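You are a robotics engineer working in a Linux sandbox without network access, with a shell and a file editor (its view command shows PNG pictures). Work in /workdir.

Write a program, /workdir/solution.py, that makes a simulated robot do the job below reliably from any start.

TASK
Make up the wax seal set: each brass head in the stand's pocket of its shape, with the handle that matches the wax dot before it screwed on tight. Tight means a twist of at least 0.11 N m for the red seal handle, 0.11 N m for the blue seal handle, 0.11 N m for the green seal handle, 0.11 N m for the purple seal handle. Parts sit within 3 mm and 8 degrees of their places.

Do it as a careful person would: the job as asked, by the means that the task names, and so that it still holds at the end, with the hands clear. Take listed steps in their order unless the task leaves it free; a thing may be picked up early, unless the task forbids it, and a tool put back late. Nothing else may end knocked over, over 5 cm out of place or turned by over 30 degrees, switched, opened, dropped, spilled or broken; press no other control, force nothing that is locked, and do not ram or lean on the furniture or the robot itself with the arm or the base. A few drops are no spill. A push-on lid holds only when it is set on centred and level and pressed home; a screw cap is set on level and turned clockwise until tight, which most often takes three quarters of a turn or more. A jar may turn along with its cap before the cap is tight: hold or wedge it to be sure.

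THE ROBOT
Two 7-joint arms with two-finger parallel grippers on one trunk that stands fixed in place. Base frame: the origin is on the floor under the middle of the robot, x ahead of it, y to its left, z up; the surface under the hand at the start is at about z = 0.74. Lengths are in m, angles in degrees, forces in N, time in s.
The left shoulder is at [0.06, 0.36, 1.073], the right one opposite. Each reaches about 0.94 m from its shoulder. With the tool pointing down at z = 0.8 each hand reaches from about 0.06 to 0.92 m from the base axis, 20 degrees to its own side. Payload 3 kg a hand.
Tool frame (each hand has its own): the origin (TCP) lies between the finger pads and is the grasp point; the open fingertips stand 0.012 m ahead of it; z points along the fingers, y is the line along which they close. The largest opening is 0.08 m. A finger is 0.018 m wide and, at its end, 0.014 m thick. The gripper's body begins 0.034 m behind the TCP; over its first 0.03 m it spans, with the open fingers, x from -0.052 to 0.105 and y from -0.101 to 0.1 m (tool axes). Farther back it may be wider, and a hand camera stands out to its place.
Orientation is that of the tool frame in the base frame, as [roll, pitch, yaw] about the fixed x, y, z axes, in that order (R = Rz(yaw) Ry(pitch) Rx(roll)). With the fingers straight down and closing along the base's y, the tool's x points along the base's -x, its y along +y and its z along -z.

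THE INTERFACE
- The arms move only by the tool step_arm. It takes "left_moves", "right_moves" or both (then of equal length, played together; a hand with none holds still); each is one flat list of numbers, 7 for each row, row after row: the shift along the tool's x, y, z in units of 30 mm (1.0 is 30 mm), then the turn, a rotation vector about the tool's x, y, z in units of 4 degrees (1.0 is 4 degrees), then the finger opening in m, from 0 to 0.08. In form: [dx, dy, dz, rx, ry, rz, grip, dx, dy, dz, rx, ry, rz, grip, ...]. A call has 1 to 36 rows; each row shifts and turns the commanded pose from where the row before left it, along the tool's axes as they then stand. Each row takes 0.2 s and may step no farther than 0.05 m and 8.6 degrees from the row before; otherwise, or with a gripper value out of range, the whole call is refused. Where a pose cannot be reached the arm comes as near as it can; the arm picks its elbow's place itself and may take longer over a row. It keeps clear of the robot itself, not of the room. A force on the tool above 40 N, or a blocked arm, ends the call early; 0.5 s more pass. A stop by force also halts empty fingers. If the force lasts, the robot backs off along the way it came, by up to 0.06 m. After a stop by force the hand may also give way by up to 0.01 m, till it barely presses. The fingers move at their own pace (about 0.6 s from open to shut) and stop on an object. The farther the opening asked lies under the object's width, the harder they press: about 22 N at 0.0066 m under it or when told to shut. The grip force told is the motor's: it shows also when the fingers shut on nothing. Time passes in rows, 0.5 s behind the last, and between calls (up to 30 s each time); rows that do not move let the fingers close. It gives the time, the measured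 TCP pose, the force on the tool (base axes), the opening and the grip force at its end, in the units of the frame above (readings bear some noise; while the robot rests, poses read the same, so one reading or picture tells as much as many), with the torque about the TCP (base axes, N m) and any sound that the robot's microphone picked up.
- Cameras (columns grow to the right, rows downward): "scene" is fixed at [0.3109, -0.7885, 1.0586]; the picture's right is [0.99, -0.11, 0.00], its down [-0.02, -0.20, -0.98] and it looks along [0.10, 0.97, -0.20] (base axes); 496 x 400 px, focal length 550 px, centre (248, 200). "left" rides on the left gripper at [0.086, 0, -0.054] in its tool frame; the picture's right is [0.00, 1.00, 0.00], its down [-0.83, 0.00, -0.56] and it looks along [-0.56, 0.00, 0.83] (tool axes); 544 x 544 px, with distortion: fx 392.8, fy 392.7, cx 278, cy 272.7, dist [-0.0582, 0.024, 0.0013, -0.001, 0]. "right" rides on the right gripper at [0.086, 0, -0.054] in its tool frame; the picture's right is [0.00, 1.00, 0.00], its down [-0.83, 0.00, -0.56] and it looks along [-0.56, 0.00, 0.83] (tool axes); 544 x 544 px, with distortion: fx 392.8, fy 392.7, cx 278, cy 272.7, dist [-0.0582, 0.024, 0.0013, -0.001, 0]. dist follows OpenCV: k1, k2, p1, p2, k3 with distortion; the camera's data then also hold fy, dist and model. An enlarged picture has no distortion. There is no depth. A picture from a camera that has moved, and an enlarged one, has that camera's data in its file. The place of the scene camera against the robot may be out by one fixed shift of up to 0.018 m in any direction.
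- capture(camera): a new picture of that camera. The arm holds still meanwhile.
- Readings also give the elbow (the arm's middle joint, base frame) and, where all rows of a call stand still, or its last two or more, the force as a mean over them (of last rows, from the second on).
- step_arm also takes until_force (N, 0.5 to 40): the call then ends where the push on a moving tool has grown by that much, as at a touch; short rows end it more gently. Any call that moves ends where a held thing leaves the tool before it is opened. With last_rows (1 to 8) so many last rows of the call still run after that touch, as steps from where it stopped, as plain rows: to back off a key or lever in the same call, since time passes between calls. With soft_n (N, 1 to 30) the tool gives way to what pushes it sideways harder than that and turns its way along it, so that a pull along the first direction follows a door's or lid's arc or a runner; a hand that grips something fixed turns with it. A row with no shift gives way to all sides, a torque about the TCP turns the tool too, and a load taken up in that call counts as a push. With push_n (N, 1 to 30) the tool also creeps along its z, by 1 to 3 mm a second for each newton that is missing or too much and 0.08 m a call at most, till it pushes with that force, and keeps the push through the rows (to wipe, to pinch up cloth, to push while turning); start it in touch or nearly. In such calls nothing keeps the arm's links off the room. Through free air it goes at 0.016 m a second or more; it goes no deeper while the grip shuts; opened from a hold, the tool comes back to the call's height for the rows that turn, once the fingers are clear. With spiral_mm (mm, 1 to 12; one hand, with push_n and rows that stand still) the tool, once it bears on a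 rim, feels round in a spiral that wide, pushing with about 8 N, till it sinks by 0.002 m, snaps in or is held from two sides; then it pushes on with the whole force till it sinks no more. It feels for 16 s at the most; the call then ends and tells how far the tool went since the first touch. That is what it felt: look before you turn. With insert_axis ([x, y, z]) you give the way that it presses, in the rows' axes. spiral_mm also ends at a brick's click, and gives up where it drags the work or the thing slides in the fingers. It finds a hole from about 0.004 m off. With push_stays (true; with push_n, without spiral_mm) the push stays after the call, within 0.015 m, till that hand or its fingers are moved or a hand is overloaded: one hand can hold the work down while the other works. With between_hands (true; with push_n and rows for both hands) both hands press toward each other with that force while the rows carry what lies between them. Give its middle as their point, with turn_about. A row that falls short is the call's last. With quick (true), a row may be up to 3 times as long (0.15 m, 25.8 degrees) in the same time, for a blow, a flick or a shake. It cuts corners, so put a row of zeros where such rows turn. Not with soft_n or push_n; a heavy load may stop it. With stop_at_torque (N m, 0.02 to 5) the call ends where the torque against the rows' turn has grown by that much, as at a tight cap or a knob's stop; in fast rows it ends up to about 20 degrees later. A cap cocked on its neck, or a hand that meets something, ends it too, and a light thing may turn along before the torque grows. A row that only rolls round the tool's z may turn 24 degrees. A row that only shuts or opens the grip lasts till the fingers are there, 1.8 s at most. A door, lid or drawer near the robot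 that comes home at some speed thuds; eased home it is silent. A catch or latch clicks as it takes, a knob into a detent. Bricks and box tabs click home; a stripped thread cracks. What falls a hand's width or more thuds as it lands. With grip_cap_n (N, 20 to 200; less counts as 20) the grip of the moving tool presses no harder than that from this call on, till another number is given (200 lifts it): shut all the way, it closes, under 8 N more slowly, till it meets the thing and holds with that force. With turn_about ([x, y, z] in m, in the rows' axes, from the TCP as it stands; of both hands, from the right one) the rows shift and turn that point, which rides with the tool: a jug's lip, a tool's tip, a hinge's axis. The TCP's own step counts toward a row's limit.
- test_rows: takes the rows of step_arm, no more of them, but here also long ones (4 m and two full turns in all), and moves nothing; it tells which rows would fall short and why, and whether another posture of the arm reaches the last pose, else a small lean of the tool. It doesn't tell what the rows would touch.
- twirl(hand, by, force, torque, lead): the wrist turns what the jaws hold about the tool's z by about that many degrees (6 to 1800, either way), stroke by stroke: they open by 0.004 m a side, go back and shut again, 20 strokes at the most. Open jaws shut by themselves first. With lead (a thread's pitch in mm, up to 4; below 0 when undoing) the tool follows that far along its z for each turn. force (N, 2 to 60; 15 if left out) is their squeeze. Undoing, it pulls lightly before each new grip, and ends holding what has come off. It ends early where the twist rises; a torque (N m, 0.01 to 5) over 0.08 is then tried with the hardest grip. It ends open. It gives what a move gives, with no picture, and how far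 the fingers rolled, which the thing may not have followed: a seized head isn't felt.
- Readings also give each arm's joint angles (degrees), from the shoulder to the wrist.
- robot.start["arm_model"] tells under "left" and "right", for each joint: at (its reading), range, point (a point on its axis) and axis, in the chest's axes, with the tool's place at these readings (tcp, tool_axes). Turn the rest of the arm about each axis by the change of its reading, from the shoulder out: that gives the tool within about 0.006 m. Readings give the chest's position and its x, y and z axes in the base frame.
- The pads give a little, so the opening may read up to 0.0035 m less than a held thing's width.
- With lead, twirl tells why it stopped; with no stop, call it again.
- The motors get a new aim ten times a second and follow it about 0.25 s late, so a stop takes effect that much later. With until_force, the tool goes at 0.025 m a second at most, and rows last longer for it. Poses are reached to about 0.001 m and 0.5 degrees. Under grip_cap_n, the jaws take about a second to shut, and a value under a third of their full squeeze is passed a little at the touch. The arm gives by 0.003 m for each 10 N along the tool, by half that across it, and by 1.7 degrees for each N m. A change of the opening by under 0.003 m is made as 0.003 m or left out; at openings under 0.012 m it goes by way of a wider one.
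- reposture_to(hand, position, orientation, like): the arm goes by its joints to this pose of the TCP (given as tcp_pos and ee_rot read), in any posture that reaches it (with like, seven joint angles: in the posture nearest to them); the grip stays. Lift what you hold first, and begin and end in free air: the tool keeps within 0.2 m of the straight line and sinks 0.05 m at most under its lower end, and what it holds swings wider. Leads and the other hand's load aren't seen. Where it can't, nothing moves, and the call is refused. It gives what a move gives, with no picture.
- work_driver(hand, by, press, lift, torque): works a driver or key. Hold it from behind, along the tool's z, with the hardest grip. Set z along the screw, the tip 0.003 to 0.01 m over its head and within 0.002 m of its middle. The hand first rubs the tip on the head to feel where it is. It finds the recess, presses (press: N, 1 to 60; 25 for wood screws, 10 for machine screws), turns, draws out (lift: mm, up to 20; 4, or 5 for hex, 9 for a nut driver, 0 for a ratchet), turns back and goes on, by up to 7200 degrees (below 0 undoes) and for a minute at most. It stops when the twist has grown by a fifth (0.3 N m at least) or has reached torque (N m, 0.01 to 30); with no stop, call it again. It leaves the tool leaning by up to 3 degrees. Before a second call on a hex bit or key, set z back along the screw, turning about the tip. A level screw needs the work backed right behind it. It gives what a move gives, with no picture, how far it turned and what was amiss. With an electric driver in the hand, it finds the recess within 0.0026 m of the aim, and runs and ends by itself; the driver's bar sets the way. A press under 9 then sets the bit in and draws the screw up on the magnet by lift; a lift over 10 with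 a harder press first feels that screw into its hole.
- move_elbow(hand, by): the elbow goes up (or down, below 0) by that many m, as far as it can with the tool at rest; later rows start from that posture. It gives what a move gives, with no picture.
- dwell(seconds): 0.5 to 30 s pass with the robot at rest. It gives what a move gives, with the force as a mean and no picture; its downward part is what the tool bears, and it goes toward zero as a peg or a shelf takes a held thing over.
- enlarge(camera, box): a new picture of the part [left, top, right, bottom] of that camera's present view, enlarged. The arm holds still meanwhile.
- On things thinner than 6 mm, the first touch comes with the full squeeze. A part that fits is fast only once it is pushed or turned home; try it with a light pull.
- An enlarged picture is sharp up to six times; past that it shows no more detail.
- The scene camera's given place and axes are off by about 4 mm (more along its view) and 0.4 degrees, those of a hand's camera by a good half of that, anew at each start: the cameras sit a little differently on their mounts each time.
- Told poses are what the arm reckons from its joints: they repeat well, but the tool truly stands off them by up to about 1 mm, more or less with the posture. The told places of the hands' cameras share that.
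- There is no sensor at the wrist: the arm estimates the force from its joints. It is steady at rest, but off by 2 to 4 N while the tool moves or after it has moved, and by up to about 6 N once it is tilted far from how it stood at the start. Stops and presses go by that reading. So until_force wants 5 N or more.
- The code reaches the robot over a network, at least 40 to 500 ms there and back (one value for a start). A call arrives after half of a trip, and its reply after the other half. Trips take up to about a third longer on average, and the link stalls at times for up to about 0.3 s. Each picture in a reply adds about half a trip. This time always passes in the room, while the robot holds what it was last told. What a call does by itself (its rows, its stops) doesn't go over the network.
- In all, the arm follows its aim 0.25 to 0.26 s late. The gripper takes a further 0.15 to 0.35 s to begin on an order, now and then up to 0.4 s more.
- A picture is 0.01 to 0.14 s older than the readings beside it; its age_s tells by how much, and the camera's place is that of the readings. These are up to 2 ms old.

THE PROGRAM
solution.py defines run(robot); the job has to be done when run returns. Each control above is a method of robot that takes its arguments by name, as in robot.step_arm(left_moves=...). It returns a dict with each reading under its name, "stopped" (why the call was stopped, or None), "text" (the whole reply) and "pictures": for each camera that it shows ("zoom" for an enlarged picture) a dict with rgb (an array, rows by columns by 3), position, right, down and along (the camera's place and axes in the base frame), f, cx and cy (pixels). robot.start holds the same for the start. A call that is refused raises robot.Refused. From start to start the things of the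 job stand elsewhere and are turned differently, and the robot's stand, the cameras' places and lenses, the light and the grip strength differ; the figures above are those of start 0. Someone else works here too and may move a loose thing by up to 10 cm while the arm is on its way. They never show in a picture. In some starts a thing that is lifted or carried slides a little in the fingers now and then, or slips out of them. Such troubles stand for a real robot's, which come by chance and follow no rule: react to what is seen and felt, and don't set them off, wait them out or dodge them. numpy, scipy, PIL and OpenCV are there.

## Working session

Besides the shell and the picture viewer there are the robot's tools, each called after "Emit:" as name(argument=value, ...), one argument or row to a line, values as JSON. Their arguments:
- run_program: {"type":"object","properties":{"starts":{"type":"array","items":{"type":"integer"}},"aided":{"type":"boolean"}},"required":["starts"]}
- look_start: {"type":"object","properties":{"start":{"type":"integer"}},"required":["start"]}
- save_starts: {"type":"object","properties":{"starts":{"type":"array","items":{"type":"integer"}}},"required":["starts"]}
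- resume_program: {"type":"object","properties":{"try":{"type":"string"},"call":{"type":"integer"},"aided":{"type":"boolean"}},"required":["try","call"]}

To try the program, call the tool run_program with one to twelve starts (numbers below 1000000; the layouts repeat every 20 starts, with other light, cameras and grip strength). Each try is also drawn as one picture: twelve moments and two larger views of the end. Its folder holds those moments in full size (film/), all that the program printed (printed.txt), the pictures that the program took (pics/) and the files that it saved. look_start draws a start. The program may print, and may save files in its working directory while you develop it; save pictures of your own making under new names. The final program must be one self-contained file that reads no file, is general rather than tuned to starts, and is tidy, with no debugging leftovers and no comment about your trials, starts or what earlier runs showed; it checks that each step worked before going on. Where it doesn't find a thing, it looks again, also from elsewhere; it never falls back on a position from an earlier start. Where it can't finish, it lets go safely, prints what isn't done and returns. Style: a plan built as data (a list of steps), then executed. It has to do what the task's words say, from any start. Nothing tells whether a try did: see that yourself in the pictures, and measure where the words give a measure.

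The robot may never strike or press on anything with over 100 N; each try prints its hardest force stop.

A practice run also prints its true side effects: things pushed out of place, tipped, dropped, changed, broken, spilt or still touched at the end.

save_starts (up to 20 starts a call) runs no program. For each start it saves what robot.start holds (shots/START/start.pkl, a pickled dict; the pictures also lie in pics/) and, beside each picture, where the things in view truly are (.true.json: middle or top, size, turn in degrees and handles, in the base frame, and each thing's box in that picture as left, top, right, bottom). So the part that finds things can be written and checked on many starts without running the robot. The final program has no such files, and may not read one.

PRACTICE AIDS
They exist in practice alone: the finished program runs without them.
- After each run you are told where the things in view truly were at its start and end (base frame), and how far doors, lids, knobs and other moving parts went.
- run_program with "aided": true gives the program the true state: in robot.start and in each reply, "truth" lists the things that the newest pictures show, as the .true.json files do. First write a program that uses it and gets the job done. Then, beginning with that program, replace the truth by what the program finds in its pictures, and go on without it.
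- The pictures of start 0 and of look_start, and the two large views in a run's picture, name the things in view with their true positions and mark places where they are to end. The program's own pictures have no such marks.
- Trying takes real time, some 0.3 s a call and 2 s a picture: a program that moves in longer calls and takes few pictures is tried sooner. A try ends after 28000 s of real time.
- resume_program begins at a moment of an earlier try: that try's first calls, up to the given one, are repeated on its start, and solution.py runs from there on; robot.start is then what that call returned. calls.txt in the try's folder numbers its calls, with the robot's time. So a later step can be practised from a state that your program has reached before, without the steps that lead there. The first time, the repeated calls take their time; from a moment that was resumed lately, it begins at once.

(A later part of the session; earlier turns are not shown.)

```bash
cd /workdir && cat src/d_vision.py
```

```text
# ---------------------------------------------------------------- measuring things in pictures

def unhidden(view, points, others):
    """Which points lie in the picture and are covered neither by the fingers nor by the other things."""
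    pixels = view.project(points)
    seen = ((pixels > 4) & (pixels < view.size - 5)).all(1)
    for thing in (view.fingers, *others):
        back = inv(thing.pose)
        seen[seen] = ~thing.solid.hides(carry(back, view.camera[:3, 3]), carry(back, points[seen]), 1.2)
    return seen


def visible_outline(solid, view, pose, others):
    pieces = solid.outline(view, pose)
    points, normals = (np.vstack([piece[i] for piece in pieces]) for i in (0, 1))
    marks = np.array([mark for own, _, mark in pieces for _ in own])
    seen = unhidden(view, carry(pose, points), others)
    return points[seen], normals[seen], marks[seen]


def marked(colours, marks):
    values = np.zeros(colours.shape[:-1], np.float32)
    for mark in set(marks):
        values[marks == mark] = mark(colours[marks == mark])
    return values


def slide_outline(view, pixels, normals, marks, reach, scale):
    """Shifts an outline as a whole to where it fits best. Returns each point's way along its normal."""
    steps = np.linspace(-reach, reach, 2 * int(reach / scale / 1.5) + 3)
    shifts = np.stack(np.meshgrid(steps, steps), -1).reshape(-1, 2)
    inner, outer = (marked(view.sample((pixels + side * 1.5 * scale * normals)[:, None] + shifts), marks)
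                    for side in (-1, 1))
    score = np.clip(inner - outer, -0.4, 0.4).mean(0) - 0.02 * norm(shifts, axis=1) / reach
    return normals @ shifts[score.argmax()], np.ones(len(pixels), bool)


def find_edges(view, pixels, normals, marks, reach):
    """For each point of an outline, the way along its normal to the best edge, and whether there is one."""
    reach = max(int(reach), 3)
    ways = np.arange(-reach - 3, reach + 4)
    colours = view.sample(pixels[:, None] + ways[:, None] * normals[:, None])
    values = marked(colours, marks)
    logs = np.log(colours + 25)
    slope = (norm(colours[:, 2:] - colours[:, :-2], axis=2) / (colours[:, 1:-1].mean(2) + 40)
             + norm(logs[:, 2:] - logs[:, :-2], axis=2))[:, 2:-2]
    ways = ways[3:-3]
    merit = slope * (0.15 + np.clip((values[:, :-6] - values[:, 6:]) / 0.3, 0, 1)) * np.exp(-0.5 * (ways / reach) ** 2)
    peaks = (slope[:, 1:-1] >= slope[:, :-2]) & (slope[:, 1:-1] >= slope[:, 2:])
    best, rows = (merit[:, 1:-1] * peaks).argmax(1) + 1, np.arange(len(pixels))
    before, peak, after = (slope[rows, best + i] for i in (-1, 0, 1))
    between = np.clip(0.5 * (before - after) / np.minimum(before - 2 * peak + after, -1e-6), -0.5, 0.5)
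    return ways[best] + between, (peak > 0.1) & peaks[rows, best - 1]


def fit(solid, views, guess, spread, others=(), slide=0., frame=None, calibrate=False):
    """Lays a body's outline on the edges in the views. Returns its pose and the share of the outline that was found.

    The spread tells how far the pose may stray from the guess along and about the axes of the frame (by default
    the base's axes, at the body's middle). With calibrate, the camera's mount is fitted too.
    """
    pose, arm, share = guess, views[0].arm, 0.
    if frame is None:
        frame = shift(*carry(guess, solid.bounds.mean(0)))
    mount_spread = (3, 3, 6, 0.3, 0.3, 0.3) if calibrate else (1e-3,) * 6
    stiffness = 1 / np.r_[spread, mount_spread, (0.25, 0.25, 0.25, solid.roughness) * len(views)] ** 2
    for stage, reach in enumerate([slide] * (slide > 0) + [3.5, 2.5, 1.5, 1., 1.]):
        blocks, gaps, found, grain = [], [], [], []
        for i, view in enumerate(views):
            points, normals, marks = visible_outline(solid, view, pose, others)
            if len(points) < 15:
                continue
            pixels, to_camera = view.project(carry(pose, points)), inv(view.camera) @ frame
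            points = carry(inv(frame) @ pose, points)
            ahead = carry(to_camera, points)
            scales = view.f / ahead[:, 2]
            if slide and stage == 0:
                ways, there = slide_outline(view, pixels, normals, marks, reach * scales.mean(), scales.mean())
            else:
                ways, there = find_edges(view, pixels, normals, marks, reach * scales.mean())
            push = np.c_[normals, -(normals * ahead[:, :2]).sum(1) / ahead[:, 2]]
            own = push @ to_camera[:3, :3]
            block = np.zeros((len(points), len(stiffness)))
            block[:, :12] = np.c_[own, np.radians(np.cross(points, own)), -push, -np.radians(np.cross(ahead, push))]
            block[:, 12 + 4 * i:16 + 4 * i] = np.c_[push, np.ones(len(push))]
            blocks.append(block), gaps.append(ways / scales), found.append(there), grain.append(1 / scales)
        if not blocks:
            return guess, 0.
        slopes, gaps, found, grain = (np.concatenate(a) for a in (blocks, gaps, found, grain))
        strayed = np.r_[to_six(inv(frame) @ pose @ inv(guess) @ frame), to_six(arm.mount) * calibrate, np.zeros(4 * len(views))]
        rest, noise = gaps, np.maximum(0.15 * reach, 0.4 * grain)
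        for width in (4, 2, 1, 1):
            weights = found / (1 + (rest / noise / width) ** 2) / noise ** 2
            change = np.linalg.solve(slopes.T @ (slopes * weights[:, None]) + np.diag(stiffness),
                                     slopes.T @ (weights * gaps) - stiffness * strayed)
            rest = gaps - slopes @ change
        pose = frame @ to_pose(change[:6]) @ inv(frame) @ pose
        if calibrate:
            arm.mount = arm.mount @ to_pose(change[6:12])
        share = np.mean(found & (abs(rest) < np.maximum(0.35, 1.2 * grain)))
    return pose, share


def follow(thing, views, others, loose, tight, frame=None):
    """Fits a thing near its known pose: with the tight spread, unless the loose one shows that it has moved."""
    frame = shift(*thing.middle) if frame is None else frame
    slide = 2 * max(loose[:3])
    pose, share = fit(thing.solid, views, thing.pose, loose, others, slide, frame)
    if (abs(to_six(inv(frame) @ pose @ inv(thing.pose) @ frame)) < 3.5 * np.array(tight)).all():
        return fit(thing.solid, views, thing.pose, tight, others, slide, frame)
    return fit(thing.solid, views, pose, loose, others, 0, frame)


Patch = namedtuple('Patch', 'point area pixels')


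def patches_of(view, kind, z, others, strictness=1.):
    """The patches of brass or of a colour, apart from the other things; places and areas are taken at height z."""
    mask = brassy(view.rgb) > 0.8 * strictness if kind == 'brass' else tint(view.rgb, kind) > 0.5 * strictness - 0.2
    mask, scale = mask.astype(np.uint8), view.f / abs(view.camera[2, 3] - z)
    for thing in others:
        if (carry(inv(view.camera) @ thing.pose, thing.solid.points)[:, 2] > 20).all():
            for part in thing.solid.parts:
                pixels = view.project(carry(thing.pose, part))
                rim = [pixels[hull(pixels)].round().astype(np.int32)]
                cv2.fillPoly(mask, rim, 0)
                cv2.polylines(mask, rim, True, 0, max(int(3 * scale), 7))
    mask = cv2.morphologyEx(mask, cv2.MORPH_OPEN, np.ones((3 + 2 * int(scale / 4),) * 2, np.uint8))
    join = 1 + 2 * int(scale * (2 if kind == 'brass' else 5) + 0.5)
    count, labels = cv2.connectedComponents(cv2.dilate(mask, np.ones((join, join), np.uint8)))
    patches = []
    for label in range(1, count):
        pixels = np.argwhere((labels == label) & (mask > 0))[:, ::-1].astype(np.float32)
        if len(pixels) > 20 and view.ray(pixels.mean(0))[2] < -0.3:
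            point = view.at_height(pixels.mean(0), z)
            patches.append(Patch(point, cv2.contourArea(pixels[hull(pixels)]) / view.scale(point) ** 2, pixels))
    return [patch for patch in patches if 150 < patch.area < 2200]


def attitudes(spacing, spins):
    """Rotations that tilt the z axis every way but upside down, each with these spins about it."""
    tilts = [(slope * np.cos(t), slope * np.sin(t), 0) for slope in np.arange(0, 135, spacing)
             for t in np.linspace(0, 2 * np.pi, int(360 * np.sin(np.radians(slope)) / spacing) + 1, endpoint=False)]
    tilts = Rotation.from_rotvec(tilts, degrees=True).as_matrix()
    return np.concatenate([tilts @ turn(z=spin)[:3, :3] for spin in spins])


def guesses(thing, views, patches):
    """A few poses, unlike each other, in which the thing would show as these patches in these views."""
    planes = []
    for view, (_, _, pixels) in zip(views, patches):
        for direction in ngon(24, 1):
            touch = pixels[(pixels @ direction).argmax()]
            normal = unit(view.camera[:3, :3] @ np.r_[direction, -direction @ (touch - view.centre) / view.f])
            planes.append(np.r_[normal, normal @ view.camera[:3, 3]])
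    normals, offsets = np.hsplit(np.array(planes), [3])
    if thing.symmetry:
        points, rotations = thing.solid.points, attitudes(10, np.arange(0, 360 / thing.symmetry, 10))
    else:
        points, rotations = np.vstack(thing.solid.parts[1:]), attitudes(6, [0])
    corners = points[ConvexHull(points).vertices].T.astype(np.float32)
    room = offsets.T - np.array([((normal @ rotations).astype(np.float32) @ corners).max(1) for normal in normals]).T
    places = room @ np.linalg.pinv(normals).T
    poses = []
    for i in np.argsort(abs(room - places @ normals.T).mean(1))[:300]:
        pose = shift(*places[i])
        pose[:3, :3] = rotations[i]
        if len(poses) < 4 and all(norm(to_six(inv(other) @ pose)[3:]) > 25 for other in poses):
            poses.append(pose)
    return poses


def recognise(things, views, place, others):
    """Which of these things of one kind lies near the place, and how: (share of its outline found, thing, pose)."""
    def candidates():
        yield [(thing, thing.last_seen) for thing in things
               if thing.last_seen is not None and norm((thing.last_seen[:3, 3] - place)[:2]) < 15]
        masked = [other for other in others if other.kind == things[0].kind or other.kind in COLOURS]
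        for strictness in (1., 0.7, 0.5):
            patches = [patches_of(view, things[0].kind, place[2], masked, strictness) for view in views]
            if all(patches):
                patches = [min(found, key=lambda patch: norm(patch.point - place)) for found in patches]
                yield [(thing, guess) for thing in things for guess in guesses(thing, views, patches)]

    best = 0., None, None
    for batch in candidates():
        for thing, guess in batch:
            rest = [other for other in others if other is not thing]
            pose, share = fit(thing.solid, views, guess, (3, 3, 3, 10, 10, 10), rest, slide=3)
            if 0.4 < share < 0.85:
                pose, share = fit(thing.solid, views, pose, (3, 3, 3, 10, 10, 10), rest)
            best = max(best, (share, thing, pose), key=lambda result: result[0])
        if best[0] > 0.85:
            break
    return best


# ---------------------------------------------------------------- the table from above

CELL = 3.
GRID = np.stack(np.meshgrid(np.arange(200, 1000, CELL), np.arange(-650, 700, CELL), indexing='ij'), -1)


def from_above(view, z):
    """A view's colours on the grid at this height, and where it shows them."""
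    points = layer(GRID.reshape(-1, 2), z)
    seen = unhidden(view, points, ()).reshape(GRID.shape[:2])
    seen = cv2.erode(seen.astype(np.uint8), np.ones((5, 5), np.uint8)) > 0
    return view.sample(view.project(points).reshape(GRID.shape)), seen


def place_pattern(maps, pattern, radius, yaws, z):
    """The pose at which a pattern (weights for each map at x, y of its own) matches the maps best."""
    half = int(radius / CELL)
    around = np.stack(np.meshgrid(*[np.arange(-half, half + 1) * CELL] * 2, indexing='ij'), -1)
    best = -np.inf, None
    for yaw in yaws:
        weights = pattern(*np.moveaxis(around @ turn(z=yaw)[:2, :2], -1, 0))
        score = sum(cv2.filter2D(m.astype(np.float32), -1, w.astype(np.float32), borderType=cv2.BORDER_CONSTANT)
                    for m, w in zip(maps, weights))
        if score.max() > best[0]:
            best = score.max(), shift(*GRID.reshape(-1, 2)[score.argmax()], z) @ turn(z=yaw)
    return best[1]


def find_mat(views):
    """The mat is a little warmer in colour than the table round it."""
    total = count = 0
    for view in views:
        colours, seen = from_above(view, MAT)
        warmth = log_ratio(colours[..., 0], colours[..., 2])
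        seen &= (abs(warmth - np.median(warmth[seen])) < 0.25) & (abs(log_ratio(colours[..., 0], colours[..., 1])) < 0.16)
        near = [cv2.blur(a.astype(np.float32), (17, 17)) for a in (warmth * seen, seen)]
        total, count = total + seen * np.clip(warmth - near[0] / (near[1] + 1e-6), -0.05, 0.05), count + seen

    def pattern(x, y):
        outside = np.maximum(abs(x) - MAT_SIZE[0] / 2, abs(y) - MAT_SIZE[1] / 2)
        return [-np.sign(outside) * (abs(outside) < 12)]

    maps = [total / np.maximum(count, 1)]
    rough = place_pattern(maps, pattern, 430, np.arange(60, 121, 2), MAT)
    return place_pattern(maps, pattern, 430, bearing(rough[:3, 0]) + np.arange(-1.5, 2, 0.5), MAT)


def find_stand(views):
    """The stand is a dark brown bar with a row of pockets and a row of coloured dots."""
    top = MAT + STAND_SIZE[2]
    total = count = 0
    for view in views:
        colours, seen = from_above(view, top)
        wax = np.clip(np.max([tint(colours, colour) for colour in COLOURS], axis=0) / 0.3 - 0.5, 0, 1)
        wood = np.clip((0.85 - colours[..., 1] / np.percentile(colours[seen, 1], 70)) / 0.25, 0, 1)
        wood *= (1 - wax) * (brassy(colours) < 0.7) * (colours[..., 0] > 0.95 * colours[..., 2])
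        total, count = total + seen * np.array([wood, wax]), count + seen

    def pattern(x, y):
        outside = np.maximum(abs(x) - STAND_SIZE[0] / 2, abs(y) - STAND_SIZE[1] / 2)
        pockets = np.min([np.hypot(x - p[0, 3], y - p[1, 3]) for p in POCKETS.values()], axis=0)
        dots = np.min([np.hypot(x - d[0], y - d[1]) for d in DOTS.values()], axis=0)
        wood, rim = (outside < 0) & (pockets > 15) & (dots > 11), (outside > 0) & (outside < 25)
        holes = (pockets < 10) | (dots < 9)
        return [wood / wood.sum() - 0.6 * rim / rim.sum() - 0.4 * holes / holes.sum(),
                0.5 * ((dots < 9) / (dots < 9).sum() - wood / wood.sum())]

    maps = total / np.maximum(count, 1)
    rough = place_pattern(maps, pattern, 160, np.arange(0, 360, 5), top)
    return place_pattern(maps, pattern, 160, bearing(rough[:3, 0]) + np.arange(-4, 5), top)
```

```bash
cd /workdir && cat src/e_bench.py
```

```text
# ---------------------------------------------------------------- what is where

SURVEYS = ((520, 0, 1.), (620, 25, 0.8), (450, -25, 0.6))   # the camera's x and yaw, and how strictly colours are taken
SAFE_HEIGHT, CLUTTER_TOP, FARTHEST = 1000, 772, 880
SURE = 0.7                                                  # the share of an outline that has to be found


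def raised(pose, height):
    return shift(z=max(height - pose[2, 3], 0)) @ pose


class Bench:
    """What is known of the table, how to find out more, and where a hand may go."""

    def __init__(self, robot):
        readings = dict(robot.start)
        self.arms = [Arm(robot, hand, readings) for hand in ('right', 'left')]
        self.mat, self.stand, self.holder = Thing('mat', None), Thing('stand', StandSolid()), Thing('holder', PEG_HOLDER)
        self.heads = {shape: Part(f'{shape} head', head_solid(shape), 'brass', SYMMETRY[shape], HEAD_HOLD, POCKETS[shape])
                      for shape in SHAPES}
        self.handles = {colour: Part(f'{colour} handle', handle_solid(colour), colour, 0, HANDLE_HOLD, shift(z=28.3), 7)
                        for colour in COLOURS}
        self.parts = [*self.handles.values(), *self.heads.values()]
        self.dots = []
        self.retries, self.chance = 0, np.random.default_rng(0)

    def known(self, *but):
        things = [self.stand, self.holder, *self.parts, *self.dots]
        return [thing for thing in things if thing.pose is not None and thing not in but]

    def cloud(self, *but):
        return np.vstack([np.zeros((1, 3))] + [carry(thing.pose, thing.solid.skin) for thing in self.known(*but)])

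    def off_mat(self, points):
        return (abs(carry(inv(self.mat.pose), points)[..., :2]) - MAT_SIZE / 2).max(-1)

    def headroom(self, pose, opening):
        """How far the fingers are over the mat or the table, and the rest of the hand over any clutter too."""
        fingers, body = (carry(pose, np.vstack([box(*corners.T) for corners in boxes]))
                         for boxes in (finger_boxes(opening), BODY_BOXES))
        return min((fingers[:, 2] - np.where(self.off_mat(fingers) < 4, MAT, TABLE)).min(),
                   (body[:, 2] - np.where(self.off_mat(body) < 35, MAT + 3, CLUTTER_TOP)).min())

    def is_clear(self, poses, opening, margin, cloud, load=None):
        """Whether the hand, and its load, keep the margin from the cloud of points at all these poses."""
        if self.mat.pose is not None and any(self.headroom(pose, opening) < 1 for pose in poses):
            return False
        boxes = finger_boxes(opening) + BODY_BOXES
        if load is not None:
            points = carry(load.local, load.solid.points)
            across = norm(points[:, :2], axis=1).max()
            boxes = boxes + [[(-across, -across, points[:, 2].min()), (across, across, points[:, 2].max())]]
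        boxes = np.array(boxes) + np.array([[-margin], [margin]])
        for pose in poses:
            points = carry(inv(pose), cloud)
            points = points[((points > boxes[:, 0].min(0)) & (points < boxes[:, 1].max(0))).all(1)][:, None]
            if ((points > boxes[:, 0]) & (points < boxes[:, 1])).all(2).any():
                return False
        return True

    def load(self, arm):
        return next((part for part in self.parts if part.on is arm), None)

    def is_parked(self, arm):
        return norm(arm.pose[:3, 3] - arm.rest[:3, 3]) < 50

    def make_way(self, arm):
        for other in self.arms:
            if other is not arm and not self.is_parked(other):
                self.take_route(other, other.rest)

    def travel(self, arm, goal):
        self.make_way(arm)
        self.take_route(arm, goal)

    def take_route(self, arm, goal):
        """Goes to the goal by the lowest way that is clear."""
        load, start = self.load(arm), arm.pose
        cloud = self.cloud(load)
        if load is None:
            arm.grip = 80.
        for height in [*np.arange(min(start[2, 3], goal[2, 3]), SAFE_HEIGHT, 15), SAFE_HEIGHT]:
            up, over = raised(start, height), raised(goal, height)
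            if self.is_clear(arm.path(up, [over], 12, 6), arm.grip, 10, cloud, load):
                break
        arm.go(up, up, over, over, goal, goal, goal, step=45 if load is None else 25)

    def look_from(self, arm, viewpoint, *target):
        viewpoint, cloud = arm.within_reach(viewpoint), self.cloud()
        while viewpoint[2, 3] < SAFE_HEIGHT and not self.is_clear([viewpoint], 80, 15, cloud):
            viewpoint = shift(z=15) @ viewpoint
        self.travel(arm, viewpoint)
        return arm.look(*target)

    def nearest_arm(self, point):
        """The arm to use at a point; the one at work is preferred as long as it has no need to stretch."""
        def effort(arm):
            return max(arm.stretch(tool_pose(point, 0)), 620) + 20 * self.is_parked(arm)
        return min(self.arms, key=effort)

    def survey(self, x, yaw):
        """Pictures of the whole table from above."""
        return [self.look_from(arm, tool_pose((x, y, 1150), yaw, 26, arm.camera_in_tool[:3, 3]))
                for arm in sorted(self.arms, key=self.is_parked) for y in ((-80, -300) if arm.side > 0 else (140, 360))]

    def measure_stand(self, arm, guess):
        """Looks at the stand from all sides, which also shows how the hand's camera sits. Returns the views."""
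        middle = guess[:3, 3]
        views = [self.look_from(arm, tool_pose(middle, arm.heading(middle) + yaw * arm.side, lean, place))
                 for yaw, lean, place in ((-75, 0, (-60, 0, 170)), (0, 22, (-50, 0, 150)),
                                          (85, 0, (-60, 0, 170)), (180, 25, (-50, 0, 150)))]
        mount = arm.mount
        self.stand.put(guess)
        pose, share = fit(self.stand.solid, views, guess, (6, 6, 0.7, 4, 4, 4), self.known(self.stand, *self.dots),
                          slide=12, calibrate=True)
        if share < 0.7:
            arm.mount = mount
            self.stand.lose()
            return []
        self.note_stand(pose)
        return views

    def note_stand(self, pose):
        """The stand lies flat on the mat, unless it hangs over the edge so far that it tips."""
        flat = shift(*pose[:2, 3], MAT + STAND_SIZE[2]) @ turn(z=bearing(pose[:3, 0]))
        self.stand.put(flat if tilt(pose) < 1.2 and abs(pose[2, 3] - flat[2, 3]) < 2 else pose)

    def read_dots(self, views):
        """Gives each head the handle whose colour its wax dot has."""
        tints = []
        for dot in DOTS.values():
            points = carry(self.stand.pose, dot + layer(ngon(12, 4), 0))
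            colours = np.vstack([view.sample(view.project(points)[None])[0][unhidden(view, points, ())] for view in views])
            tints.append([np.median(tint(colours, colour)) for colour in COLOURS])
        for shape, i in zip(DOTS, linear_sum_assignment(tints, maximize=True)[1]):
            self.heads[shape].home = self.stand
            self.handles[COLOURS[i]].home = self.heads[shape]
            self.dots.append(Thing('wax dot', DOT, COLOURS[i]).put(self.stand.pose @ shift(*DOTS[shape]), self.stand))

    def inspect(self, part, place, yaw, radius):
        """Looks at a place from two sides, and notes which part of this kind lies there, if any."""
        arm = self.nearest_arm(place)
        views = [self.look_from(arm, tool_pose(place, arm.heading(place) + yaw + side, 0, (-30, 0, max(915 - place[2], 130))),
                                place, part.radius + radius) for side in (-50, 50)]
        alike = [other for other in self.parts if other.kind == part.kind and not other.at_home] or [part]
        share, found, pose = recognise(alike, views, place, self.known())
        if share > SURE:
            found.note(pose)
            self.note_holder()
            if norm(found.middle - place) > 20 and radius > 20:
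                self.inspect(found, found.middle, yaw, 20)

    def note_holder(self):
        """Two handles on opposite pegs tell where the holder is."""
        feet = [handle.pose[:3, 3] for handle in self.handles.values() if handle.pose is not None and handle.pose[2, 3] == HOLDER]
        for a, b in combinations(feet, 2):
            if abs(norm(a - b) - norm(PEGS[0] - PEGS[2])) < 2.5:
                self.holder.put(shift(*(a + b) / 2) @ turn(z=bearing(a - b) + 45))

    def places_to_inspect(self, part, views, strictness):
        z, others = MAT + 13 if part.symmetry else HOLDER + 44, self.known(self.stand, self.holder)
        points = [patch.point for view in views for patch in patches_of(view, part.kind, z, others, strictness)
                  if patch.point[0] < FARTHEST and patch.area > 250]
        groups = []
        for point in points:
            group = next((group for group in groups if norm(group[0] - point) < 25), None)
            groups.append([point]) if group is None else group.append(point)
        places = [np.median(group, axis=0) for group in groups]
        return sorted(places, key=lambda place: (max(self.off_mat(place), 30), place[1]))

    def lost(self):
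        return [part for part in self.parts if part.local is None]

    def search(self, wanted):
        """Finds whatever is lost: first where it was last seen, then all over the table, from more and more sides."""
        if self.stand.pose is not None:
            for part in self.lost():
                if part.local is None and part.last_seen is not None:
                    self.inspect(part, carry(part.last_seen, part.solid.bounds.mean(0)), 0, 45)
        for x, yaw, strictness in SURVEYS:
            if all(thing.pose is not None for thing in (self.stand, *wanted)):
                return
            views = self.survey(x, yaw)
            if self.stand.pose is None or not self.dots:
                self.mat.put(find_mat(views))
                guess, close_views = find_stand(views), []
                for arm in sorted(self.arms, key=self.is_parked):
                    close_views += self.measure_stand(arm, guess)
                    if self.stand.pose is None:
                        break
                if self.stand.pose is None:
                    continue
                if not self.dots:
                    self.read_dots(close_views)
            for kind in dict.fromkeys(part.kind for part in self.lost()):
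                alike = [part for part in self.lost() if part.kind == kind]
                for place in self.places_to_inspect(alike[0], views, strictness)[:8]:
                    if any(part.local is None for part in alike):
                        self.inspect(alike[0], place, 2 * yaw, 25)
        for thing in (self.stand, *wanted):
            if thing.pose is None:
                raise Setback(f'the {thing.name} is nowhere to be seen')

    def doubt(self, thing):
        """A thing is not where it was; nor, perhaps, is anything else that lies loose."""
        for part in self.parts:
            if part.on is None and part.kind != 'brass' and thing.kind in COLOURS:
                part.lose()
        thing.lose()
        raise Setback(f'the {thing.name} is not where it was')

    def measure(self, part, views):
        """Measures a part again where it lies. Returns whether it is there."""
        pose, share = fit(part.solid, views, part.pose, (2, 2, 0.5, 0.4, 0.4, 3), self.known(part), slide=5)
        there = share > 0.62 and norm(pose[:3, 3] - part.pose[:3, 3]) < 4
        if there:
            part.note(pose)
        return there

    def check(self, part, views):
        if not self.measure(part, views):
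            self.doubt(part)

    def check_stand(self, views):
        others = self.known(self.stand, *self.dots)
        pose, share = follow(self.stand, views, others, (3, 3, 1.5, 2, 2, 3), (2, 2, 0.5, 0.35, 0.35, 2))
        if share < 0.7:
            self.doubt(self.stand)
        self.note_stand(pose)

    def check_load(self, arm, part, views):
        pose, share = follow(part, views, self.known(part), (1.5, 0.6, 6, 1, 6, 8), (0.6, 0.5, 0.5, 0.6, 0.8, 3), arm.pose)
        if share < 0.6:
            raise Setback(f'the {part.name} has shifted in the fingers')
        part.put(pose, arm)
```

```bash
cd /workdir && cat src/f_moves.py src/g_job.py; cat dev/wrap.py; cat dev/edit.py
```

```text
# ---------------------------------------------------------------- choosing how to move a part

# A grasp's pose is the tool's in the part's frame; a move's seat is the part's pose at the end in the support's frame.
Grasp = namedtuple('Grasp', 'pose opening cost')
Move = namedtuple('Move', 'part arm grasp support seat cost')
APPROACH, HOVER, LONGEST_STRETCH, MOST_TURNS = 50, 40, 790, 9


def strain(arm, pose):
    """How awkward a pose is for an arm (infinite: out of its range)."""
    stretch, roll = arm.stretch(pose), abs(arm.split(pose)[0])
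    if stretch > LONGEST_STRETCH or roll > 145:
        return np.inf
    backwards = max(-pose[:3, 2] @ unit((pose[:3, 3] - arm.shoulder) * [1, 1, 0]), 0)
    return (max(stretch - 680, 0) / 40) ** 2 + (roll / 100) ** 2 + 8 * backwards ** 2 + 6 * abs(pose[2, 1])


def grasps_along(part, higher=0):
    height, opening = part.hold.along
    return [Grasp(shift(z=height + higher) @ turn(z=spin) @ DOWN, opening, 0.) for spin in range(0, 360, 15)]


def tilt_in_hand(grasp, lean):
    return tilt(DOWN @ turn(y=lean) @ inv(grasp))


class Planner:
    """Finds the next move of a part: to its place if a hand can do that in one go, else upright on the mat, else
    out of its corner to where it can be stood up."""

    def __init__(self, bench, part):
        self.bench, self.part, self.cloud, self.verdicts = bench, part, bench.cloud(part), {}

    def choose(self):
        pose = self.part.pose
        along = [grasp for grasp in grasps_along(self.part) if tilt(pose) < 50 and self.fits(pose @ grasp.pose, grasp.opening)]
        move = self.first(self.moves_home(along)) or self.first(self.moves_aside(along + self.grasps_to_stand(pose)))
        if move is None:
            moves = self.moves_aside(self.grasps_across(pose, self.part.hold.across, (0, -20, 20, -45, 45, 90)))
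            move = self.first(filter(self.leads_on, moves)) or self.first(moves)
        return move

    def fits(self, pose, opening):
        """Whether the hand can get to this pose and away again without touching anything."""
        way = [pose @ shift(z=-back) for back in (0, 12, 25, APPROACH)] + [shift(z=up) @ pose for up in (15, HOVER)]
        return self.bench.is_clear(way, opening, 1.5, self.cloud)

    def works(self, arm, pose, opening):
        key = arm, pose.round(1).tobytes()
        if key not in self.verdicts:
            self.verdicts[key] = self.fits(pose, opening)
            if self.verdicts[key]:
                self.bench.make_way(arm)
                self.verdicts[key] = arm.reaches(pose @ shift(z=-APPROACH), pose, shift(z=HOVER) @ pose)
        return self.verdicts[key]

    def first(self, moves):
        for move in moves:
            poses = [self.part.pose] * (self.part.on is not move.arm) + [move.support.pose @ move.seat]
            if all(self.works(move.arm, pose @ move.grasp.pose, move.grasp.opening) for pose in poses):
                return move
        return None

    def ranked(self, moves):
        """The cheapest first. After setbacks the order is shuffled a little, so that they are not simply repeated."""
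        bench = self.bench
        return sorted((move for move in moves if move.cost < np.inf), key=lambda move: (
            move.cost + 0.5 * bench.is_parked(move.arm) + min(bench.retries, 2) * bench.chance.random()))

    def standing_lean(self, grasp):
        """The lean of the tool from which the part, let go, will stand; None if there is none."""
        axis = inv(grasp)[:3, 2]
        lean = np.clip(np.degrees(np.arctan2(axis[0], -axis[2])), *self.part.hold.leans)
        return lean if tilt_in_hand(grasp, lean) < self.part.hold.slack and grasp[2, 3] > self.part.hold.across[0] - 9 else None

    def grasps_across(self, pose, heights, skews, suits=lambda grasp: True):
        """The grasps that fit round the part at this pose with the fingers closing level, each as deep as it can be."""
        grasps = []
        for height, flip, skew, lean in product(heights, (0, 180), skews, range(-30, 51, 10)):
            for lift in range(0, 9, 2):
                take = tool_pose(carry(pose, (0, 0, height)) + lift * UP, bearing(pose[:3, 2]) + flip + skew, lean)
                skin = carry(inv(take) @ pose, self.part.solid.skin)
                opening = 2 * abs(skin[abs(skin[:, 0]) < 13, 1]).max() + 8
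                if opening <= 80 and suits(inv(pose) @ take) and self.fits(take, opening):
                    grasps.append(Grasp(inv(pose) @ take, opening, heights.index(height) + lift / 4 + abs(skew) / 5))
                    break
        return grasps

    def grasps_to_stand(self, pose):
        return self.grasps_across(pose, self.part.hold.across[:1], (0,), lambda grasp: self.standing_lean(grasp) is not None)

    def leads_on(self, move):
        pose = move.support.pose @ move.seat
        return any(strain(arm, pose @ grasp.pose) < 3 for grasp in self.grasps_to_stand(pose) for arm in self.bench.arms)

    def moves_home(self, grasps):
        part, moves = self.part, []
        for arm, grasp in product(self.bench.arms, grasps):
            take = part.pose @ grasp.pose
            for spin in range(0, 360, 360 // (part.symmetry or 24)) if strain(arm, take) < np.inf else ():
                seat = part.seat @ turn(z=spin)
                put = part.home.pose @ seat @ grasp.pose
                view = 1.5 * (put[:3, 0] @ self.bench.stand.pose[:3, 0]) ** 2
                turning = abs(arm.split(put)[1] - arm.split(take)[1]) / 200
                moves.append(Move(part, arm, grasp, part.home, seat, strain(arm, take) + strain(arm, put) + view + turning))
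        return self.ranked(moves)

    @cached_property
    def spots(self):
        """Free places on the mat with their costs: best with room round them, near the part and in reach of both hands."""
        own = np.stack(np.meshgrid(*[np.arange(45 - half, half - 44, 24) for half in MAT_SIZE / 2]), -1).reshape(-1, 2)
        points = carry(self.bench.mat.pose, layer(own, 0))
        room = cKDTree(self.cloud[:, :2]).query(points[:, :2])[0]
        stretch = np.max([norm((points - arm.shoulder)[:, :2], axis=1) for arm in self.bench.arms], axis=0)
        costs = np.maximum(75 - room, 0) / 15 + np.clip(stretch - 690, 0, 100) / 25 + norm(points - self.part.middle, axis=1) / 300
        spots = []
        for i in np.argsort(costs):
            if room[i] > self.part.radius + 6 and len(spots) < 14 and all(norm(points[i] - spot) > 60 for spot, _ in spots):
                spots.append((points[i], costs[i]))
        return spots

    def moves_aside(self, grasps):
        """Moves that put the part on the mat: upright where the grasp allows it, else lying flat."""
        part, mat, moves = self.part, self.bench.mat, []
        for arm in [part.on] if part.on in self.bench.arms else self.bench.arms:
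            options = []
            for grasp in grasps:
                lean = self.standing_lean(grasp.pose)
                if lean is None:
                    lean = min(range(-30, 51, 10), key=lambda lean: abs(tilt_in_hand(grasp.pose, lean) - 88))
                left = min(tilt_in_hand(grasp.pose, lean) / part.hold.slack, 1)
                options.append((grasp.cost + strain(arm, part.pose @ grasp.pose) + 6 * left ** 2 + (lean / 60) ** 2, lean, grasp))
            options = sorted((option for option in options if option[0] < np.inf), key=lambda option: option[0])[:4]
            for (cost, lean, grasp), (spot, extra), yaw in product(options, self.spots, range(0, 360, 20)):
                put = tool_pose(spot, yaw, lean, carry(inv(grasp.pose), part.solid.bounds.mean(0)))
                put = shift(z=MAT - carry(put @ inv(grasp.pose), part.solid.points)[:, 2].min()) @ put
                put = shift(z=np.clip(1.5 - self.bench.headroom(put, grasp.opening), 0, 4)) @ put
                moves.append(Move(part, arm, grasp, mat, inv(mat.pose) @ put @ inv(grasp.pose), cost + extra + strain(arm, put)))
        return self.ranked(moves)


# ---------------------------------------------------------------- handling the parts

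def let_go(arm, opening):
    arm.set_grip(min(opening, 80))
    arm.go(arm.pose @ shift(z=-15), step=4)
    arm.go(arm.pose @ shift(z=15 - APPROACH), step=15)
    arm.set_grip(80)


def reach_round(arm, part, grasp, tolerance):
    arm.set_grip(grasp.opening)
    take = part.pose @ grasp.pose
    if not arm.ease(take, -take[:3, 2], tolerance):
        raise Setback(f'the fingers met something on their way to the {part.name}')


def pick(bench, move):
    """Takes a last look at the part, grips it and lifts it."""
    part, arm, grasp = move.part, move.arm, move.grasp
    bench.travel(arm, part.pose @ grasp.pose @ shift(z=-APPROACH))
    bench.check(part, [arm.look(part.middle, part.radius + 15)])
    reach_round(arm, part, grasp, 0.6)
    arm.set_grip(0)
    part.put(part.pose, arm).tight = False
    if not 3 < arm.opening < grasp.opening - 4:
        raise Setback(f'the fingers did not close on the {part.name}')
    arm.go(shift(z=HOVER) @ arm.pose, step=7)


def set_down(bench, move, true_up=False):
    """Puts the part on the mat. With true_up, it is first measured in the fingers so that it lands square."""
    part, arm, seat = move.part, move.arm, bench.mat.pose @ move.seat
    goal = seat @ move.grasp.pose
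    bench.travel(arm, shift(z=HOVER) @ goal)
    if true_up:
        bench.check_load(arm, part, [arm.look(), arm.look(part.middle, part.radius + 25)])
        if bench.is_clear([seat @ inv(part.local)], move.grasp.opening, 0, bench.cloud(part)):
            goal = seat @ inv(part.local)
    if arm.feel(shift(z=10) @ goal, step=5):
        arm.feel(goal, step=2)
    part.lose()
    let_go(arm, move.grasp.opening + 8)


def line_up(bench, move):
    """With the part held over its place, measures both. Returns the tool's pose with the part seated."""
    part, arm, support = move.part, move.arm, move.support
    views = [arm.look(), arm.look((part.middle + (support.pose @ move.seat)[:3, 3]) / 2, part.radius + 25)]
    bench.check_load(arm, part, views)
    bench.check_stand(views)
    if support is not bench.stand:
        bench.check(support, views)
        if not support.at_home:
            raise Setback(f'the {support.name} is out of its pocket')
    goal = support.pose @ move.seat @ inv(part.local)
    if not bench.is_clear([goal], move.grasp.opening, 0, bench.cloud(part)):
        raise Setback(f'the {part.name} has turned in the fingers')
    return goal


def lower(bench, move, aside):
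    """Lowers the part into its place, aiming aside along the tool's x. Returns how far short of it the part stopped."""
    arm, goal, up = move.arm, line_up(bench, move) @ shift(x=aside), move.support.pose[:3, 2]
    clear = 2 + (POCKET_DEPTH if move.support is bench.stand else 1.5)
    if arm.ease(shift(*up * clear) @ goal, up, 0.3, move.part.local[:3, 3]):
        arm.feel(shift(*up * ((goal - arm.pose)[:3, 3] @ up - 0.2)) @ arm.pose, step=2, force=7)
    return (arm.pose - goal)[:3, 3] @ up


def set_in_place(bench, move):
    """Carries the part over its place and lowers it. A head that meets the rim of its pocket is lifted for a new
    try; a handle is not, as its thread takes hold at the first touch."""
    part, arm, support = move.part, move.arm, move.support
    bench.travel(arm, support.pose @ shift(z=HOVER) @ move.seat @ inv(part.local))
    for aside in 0, 0, 0.8, -0.8:
        short = lower(bench, move, aside)
        if support is not bench.stand or short < POCKET_DEPTH / 2:
            break
        arm.go(*[shift(z=HOVER - short) @ arm.pose] * 3, step=8)
    else:
        raise Setback(f'the {part.name} would not go into its pocket')
    part.note(shift(*-short * support.pose[:3, 2]) @ part.pose)
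    let_go(arm, move.grasp.opening)
    if support is bench.stand:
        views = [arm.look(), arm.look(part.middle, part.radius + 15)]
        bench.check_stand(views)
        bench.check(part, views)
    else:
        thread_left(bench, arm, part)


def bring_home(bench, part):
    """Makes one move that brings the part to its place, or nearer to getting there."""
    bench.search([part, part.home])
    if part.at_home:
        return
    move = Planner(bench, part).choose()
    if move is None:
        part.lose()
        raise Setback(f'no hand can get at the {part.name}')
    pick(bench, move)
    if move.support is bench.mat:
        set_down(bench, move, true_up=not part.symmetry and tilt(move.seat) < 10)
    else:
        set_in_place(bench, move)


def thread_left(bench, arm, handle):
    """Looks at a handle on its head from where the hand is. Returns the gap between the two."""
    views = [arm.look(), arm.look(handle.middle - 10 * UP, handle.radius + 25)]
    bench.check_stand(views)
    bench.measure(handle.home, views)
    pose, share = fit(handle.solid, views, handle.pose, (0.3, 0.3, 4, 0.5, 0.5, 0.1), bench.known(handle), slide=7)
    if share < 0.65:
        bench.doubt(handle)
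    handle.note(pose)
    if not (handle.at_home and handle.home.at_home):
        raise Setback(f'the {handle.name} or its head has come out of place')
    return handle.local[2, 3] - COLLAR_TOP


def tighten(bench, handle):
    """Turns a handle until the twist is reached, and is reached again at once. The pocket holds the head still."""
    bench.search([handle, handle.home])
    handle.note(handle.pose)
    arm = bench.nearest_arm(handle.middle)
    grasp = min(grasps_along(handle, higher=8), key=lambda grasp: (
        (arm.split(handle.pose @ grasp.pose)[0] / 100) ** 2 + ((handle.pose @ grasp.pose)[:3, 0] @ bench.stand.pose[:3, 0]) ** 2))
    bench.travel(arm, handle.pose @ grasp.pose @ shift(z=-APPROACH))
    gap = max(thread_left(bench, arm, handle), 0)
    reach_round(arm, handle, grasp, 0.4)
    start, turns, firm = handle.pose, 0, False
    while turns < MOST_TURNS and not firm:
        if turns and not arm.feel(handle.pose @ grasp.pose):
            raise Setback(f'the fingers caught on the {handle.name}')
        rolled, reached = arm.twirl(2)
        turns, firm = turns + max(rolled, 0.25), reached and rolled < 0.1
        handle.put(start @ shift(z=-min(PITCH * turns, gap)), handle.home)
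    let_go(arm, arm.grip)
    bench.travel(arm, handle.pose @ grasp.pose @ shift(z=-APPROACH))
    gap = thread_left(bench, arm, handle)
    handle.tight = firm and gap < 2 * PITCH
    if not handle.tight:
        raise Setback(f'the {handle.name} is not tight yet, {gap:.1f} mm of thread are left')


def recover(bench):
    """Puts down whatever a hand still holds, and takes the hands out of the way of the things."""
    for arm in bench.arms:
        part = bench.load(arm)
        if part is not None and arm.opening > 3:
            with suppress(Setback):
                arm.go(shift(z=20) @ arm.pose, step=5)
                planner = Planner(bench, part)
                move = planner.first(planner.moves_aside([Grasp(inv(part.local), arm.opening + 8, 0.)]))
                if move is not None:
                    set_down(bench, move)
            if part.on is arm and arm.opening > 3:
                with suppress(Setback):
                    arm.feel(shift(z=TABLE - carry(part.pose, part.solid.points)[:, 2].min()) @ arm.pose, step=5)
        if part is not None:
            part.lose()
        if not bench.is_parked(arm):
            arm.set_grip(min(max(arm.grip, arm.opening + 12 * (arm.grip == 0)), 80))
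            arm.move(arm.pose @ shift(z=-APPROACH * (arm.pose[2, 3] < 900)), step=8)


# ---------------------------------------------------------------- the job

Step = namedtuple('Step', 'aim action part is_done needs')
TRIES = 12


def make_plan(bench):
    """The heads go in first, as handles would stand in the hand's way. Pockets far off the mat come last: the
    weight in the others keeps the stand down. Of the handles, the nearest go first, so none has to go over another."""
    heads = sorted(bench.heads.values(), key=lambda head: bench.off_mat((bench.stand.pose @ head.seat)[:3, 3]))
    handles = sorted(bench.handles.values(), key=lambda handle: (
        np.inf if handle.pose is None else norm(handle.middle - bench.stand.middle)))
    seated = {head: Step(f'the {head.name} in its pocket', bring_home, head, is_in_place, None) for head in heads}
    plan = list(seated.values())
    for handle in handles:
        set_on = Step(f'the {handle.name} on the {handle.home.name}', bring_home, handle, is_in_place, seated[handle.home])
        plan += [set_on, Step(f'the {handle.name} tight', tighten, handle, is_tight, set_on)]
    return plan


def is_in_place(part):
    return part.at_home


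def is_tight(part):
    return part.at_home and part.tight


def attempt(robot, bench, action, *arguments):
    """Returns whether the action went well. If not, the hands are freed and drawn back."""
    mishaps = Setback, robot.Refused, ValueError, cv2.error
    try:
        action(*arguments)
        return True
    except mishaps as mishap:
        print(f'Setback: {mishap}.')
        with suppress(*mishaps):
            recover(bench)
        return False


def execute(robot, bench, plan):
    """Works on the first open step, again and again, until none is left. A step that has gone wrong twice lets the
    others of its stage go first."""
    tries, setbacks = dict.fromkeys(plan, 0), dict.fromkeys(plan, 0)
    while True:
        ready = [step for step in plan if not step.is_done(step.part) and tries[step] < TRIES
                 and (step.needs is None or step.needs.is_done(step.needs.part))]
        if not ready:
            return
        step = min(ready, key=lambda step: (step.needs is not None, setbacks[step] // 2))
        bench.retries = setbacks[step] + tries[step] // 4
        tries[step] += 1
        setbacks[step] += not attempt(robot, bench, step.action, bench, step.part)


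def run(robot):
    bench = Bench(robot)
    for _ in range(3):
        if not bench.dots or bench.stand.pose is None:
            attempt(robot, bench, bench.search, bench.parts)
    if bench.dots and bench.stand.pose is not None:
        plan = make_plan(bench)
        execute(robot, bench, plan)
        undone = [step.aim for step in plan if not step.is_done(step.part)]
    else:
        undone = ['all of it, as the stand was not found']
    for arm in bench.arms:
        attempt(robot, bench, bench.take_route, arm, arm.rest)
    print('Not done: ' + '; '.join(undone) + '.' if undone else 'The seal set is made up.')

# ---- development harness
import pickle as _pk, time as _tm, traceback as _tb
np.set_printoptions(precision=2,suppress=True,linewidth=200)
_TR=[];_ST={'R':None,'t':0}
def _p(*a):
    R=_ST['R'];_TR.append('%4d %4.0f '%(len(R.log)-1,_ST['t'])+' '.join(str(x) for x in a))
class Recorder:
    def __init__(s,robot):
        s._r=robot; s.start=robot.start; s.Refused=robot.Refused; s.log=[('start',{},robot.start)]; s.truth={}; s._see(robot.start)
    def _see(s,r):
        for t in r.get('truth') or []: s.truth[t['name'].replace(' seal','')]=t
        _ST['t']=r.get('time_s',_ST['t'])
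    def __getattr__(s,n):
        def f(**k):
            try: r=getattr(s._r,n)(**k)
            except s.Refused as e:
                s.log.append((n,k,str(e))); _p('REFUSED',n,str(e)[:200]); raise
            s._see(r); q=dict(r); q['pictures']={c:{a:b for a,b in p.items() if a!='rgb'} for c,p in r['pictures'].items()}; s.log.append((n,k,q))
            if r.get('stopped'): _p('STOP',str(r['stopped'])[:150])
            if n=='twirl': _p('twirl',round(k['by']),'->',r.get('fingers rolled'),r['text'].split('strokes')[-1].replace('\n',' '),r[k['hand']+'_contact_force'],r[k['hand']+'_opening'])
            if n=='test_rows' and 'short' in r['text']: _p('test',r['text'][:140])
            return r
        return f
def _err(t):
    T=_ST['R'].truth.get('wax stand' if t.name=='stand' else t.name)
    if T is None or t.pose is None: return ''
    sym=max(t.symmetry,1)
    return 'true-err %s yaw %.0f tilt %s'%((t.middle-np.array(T['centre'])*1e3).round(1),wrap((bearing(t.pose[:3,0])-T['yaw'])*sym)/sym if t.kind not in COLOURS else 0,T['tilt'])
_fit=fit;_SH=[0]
def fit(*a,**k):
    r=_fit(*a,**k);_SH[0]=r[1]
    if k.get('calibrate'): _p('calib %.2f'%r[1],to_six(a[1][0].arm.mount),to_six(r[0]))
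    return r
_follow=follow
def follow(t,views,others,loose,tight,frame=None):
    pose,share=_follow(t,views,others,loose,tight,frame);F=shift(*t.middle) if frame is None else frame
    _p('  follow',t.name,'held' if frame is not None else '','%.2f'%share,to_six(inv(F)@pose@inv(t.pose)@F),_err(Thing(t.name,t.solid,t.kind,t.symmetry).put(pose)));return pose,share
_ck=Bench.measure
def _c(s,t,v):
    P=t.pose;F=shift(*t.middle)
    try: return _ck(s,t,v)
    finally: _p('  check',t.name,'%.2f'%_SH[0],t.pose is not None and to_six(inv(F)@t.pose@inv(P)@F),_err(t),'home' if t.at_home else '')
Bench.measure=_c
_rec=recognise
def recognise(things,views,place,others):
    s,t,p=_rec(things,views,place,others)
    _p('inspect',place.round(),'%.2f'%s,t and (t.name,'tilt %.1f z %.1f'%(tilt(p),p[2,3]),_err(Thing(t.name,t.solid,t.kind,t.symmetry).put(p))));return s,t,p
_cm=Planner.choose
def _choose(s):
    t0=_tm.process_time();m=_cm(s);p=s.part
    if m is None: return None
    a=m.arm;k=p.pose@m.grasp.pose;u=m.support.pose@m.seat@m.grasp.pose
    _p('MOVE',p.name,a.hand,'->',m.support.name,'take',k[:3,3].round(),'roll %.0f lean %.0f s %.0f'%(a.split(k)[0],180-tilt(k),a.stretch(k)),'put',u[:3,3].round(),'roll %.0f lean %.0f s %.0f'%(a.split(u)[0],180-tilt(u),a.stretch(u)),'rest %.0f g %.1f op %.0f'%(tilt(m.support.pose@m.seat),m.grasp.cost,m.grasp.opening),'cpu %.1f'%(_tm.process_time()-t0));return m
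Planner.choose=_choose
_ease=Arm.ease
def _e(s,goal,back,tol,tip=(0,0,0)):
    n=len(_ST['R'].log);r=_ease(s,goal,back,tol,tip);_p('  ease',len(_ST['R'].log)-n,to_six(shift(*np.negative(tip))@inv(goal)@s.pose@shift(*tip)));_ST['goal']=goal;return r
Arm.ease=_e
_lg=let_go
def let_go(arm,o):
    _p('  let go',to_six(inv(_ST['goal'])@arm.pose),'F',arm.read('contact_force'),'op %.1f'%arm.opening);_lg(arm,o)
_tl=thread_left
def thread_left(b,a,h):
    g=_tl(b,a,h);_p('  gap %.2f share %.2f'%(g,_SH[0]),to_six(h.local),'head',to_six(inv(h.home.seat)@h.home.local),_err(h));return g
_print=print
class _Enough(Exception): pass
_LIMIT=9
def print(*a):
    _p(*a);_print(*[str(x)[:110] for x in a]);_ST['n']=_ST.get('n',0)+1
    if _ST['n']>_LIMIT and a[0].startswith('Setback'): raise _Enough()
_run=run
def run(robot):
    R=_ST['R']=Recorder(robot);_TR.clear()
    try: _run(R)
    except _Enough: pass
    except Exception: _TR.append(_tb.format_exc());raise
    finally:
        _print('t',_ST['t'],'calls',len(R.log))
        if not _ST.get('offline'): _pk.dump(R.log,open('log.pkl','wb'));open('trace.txt','w').write('\n'.join(_TR)+'\n')
def edit(p,*pairs):
    p='/workdir/'+p;s=open(p).read()
    for a,b in pairs:
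        if isinstance(a,tuple):
            i=s.index(a[0]);j=s.index(a[1],i) if a[1] else len(s);s=s[:i]+b+s[j:]
        else:
            assert s.count(a)==1,(p,a,s.count(a));s=s.replace(a,b)
    open(p,'w').write(s)
```

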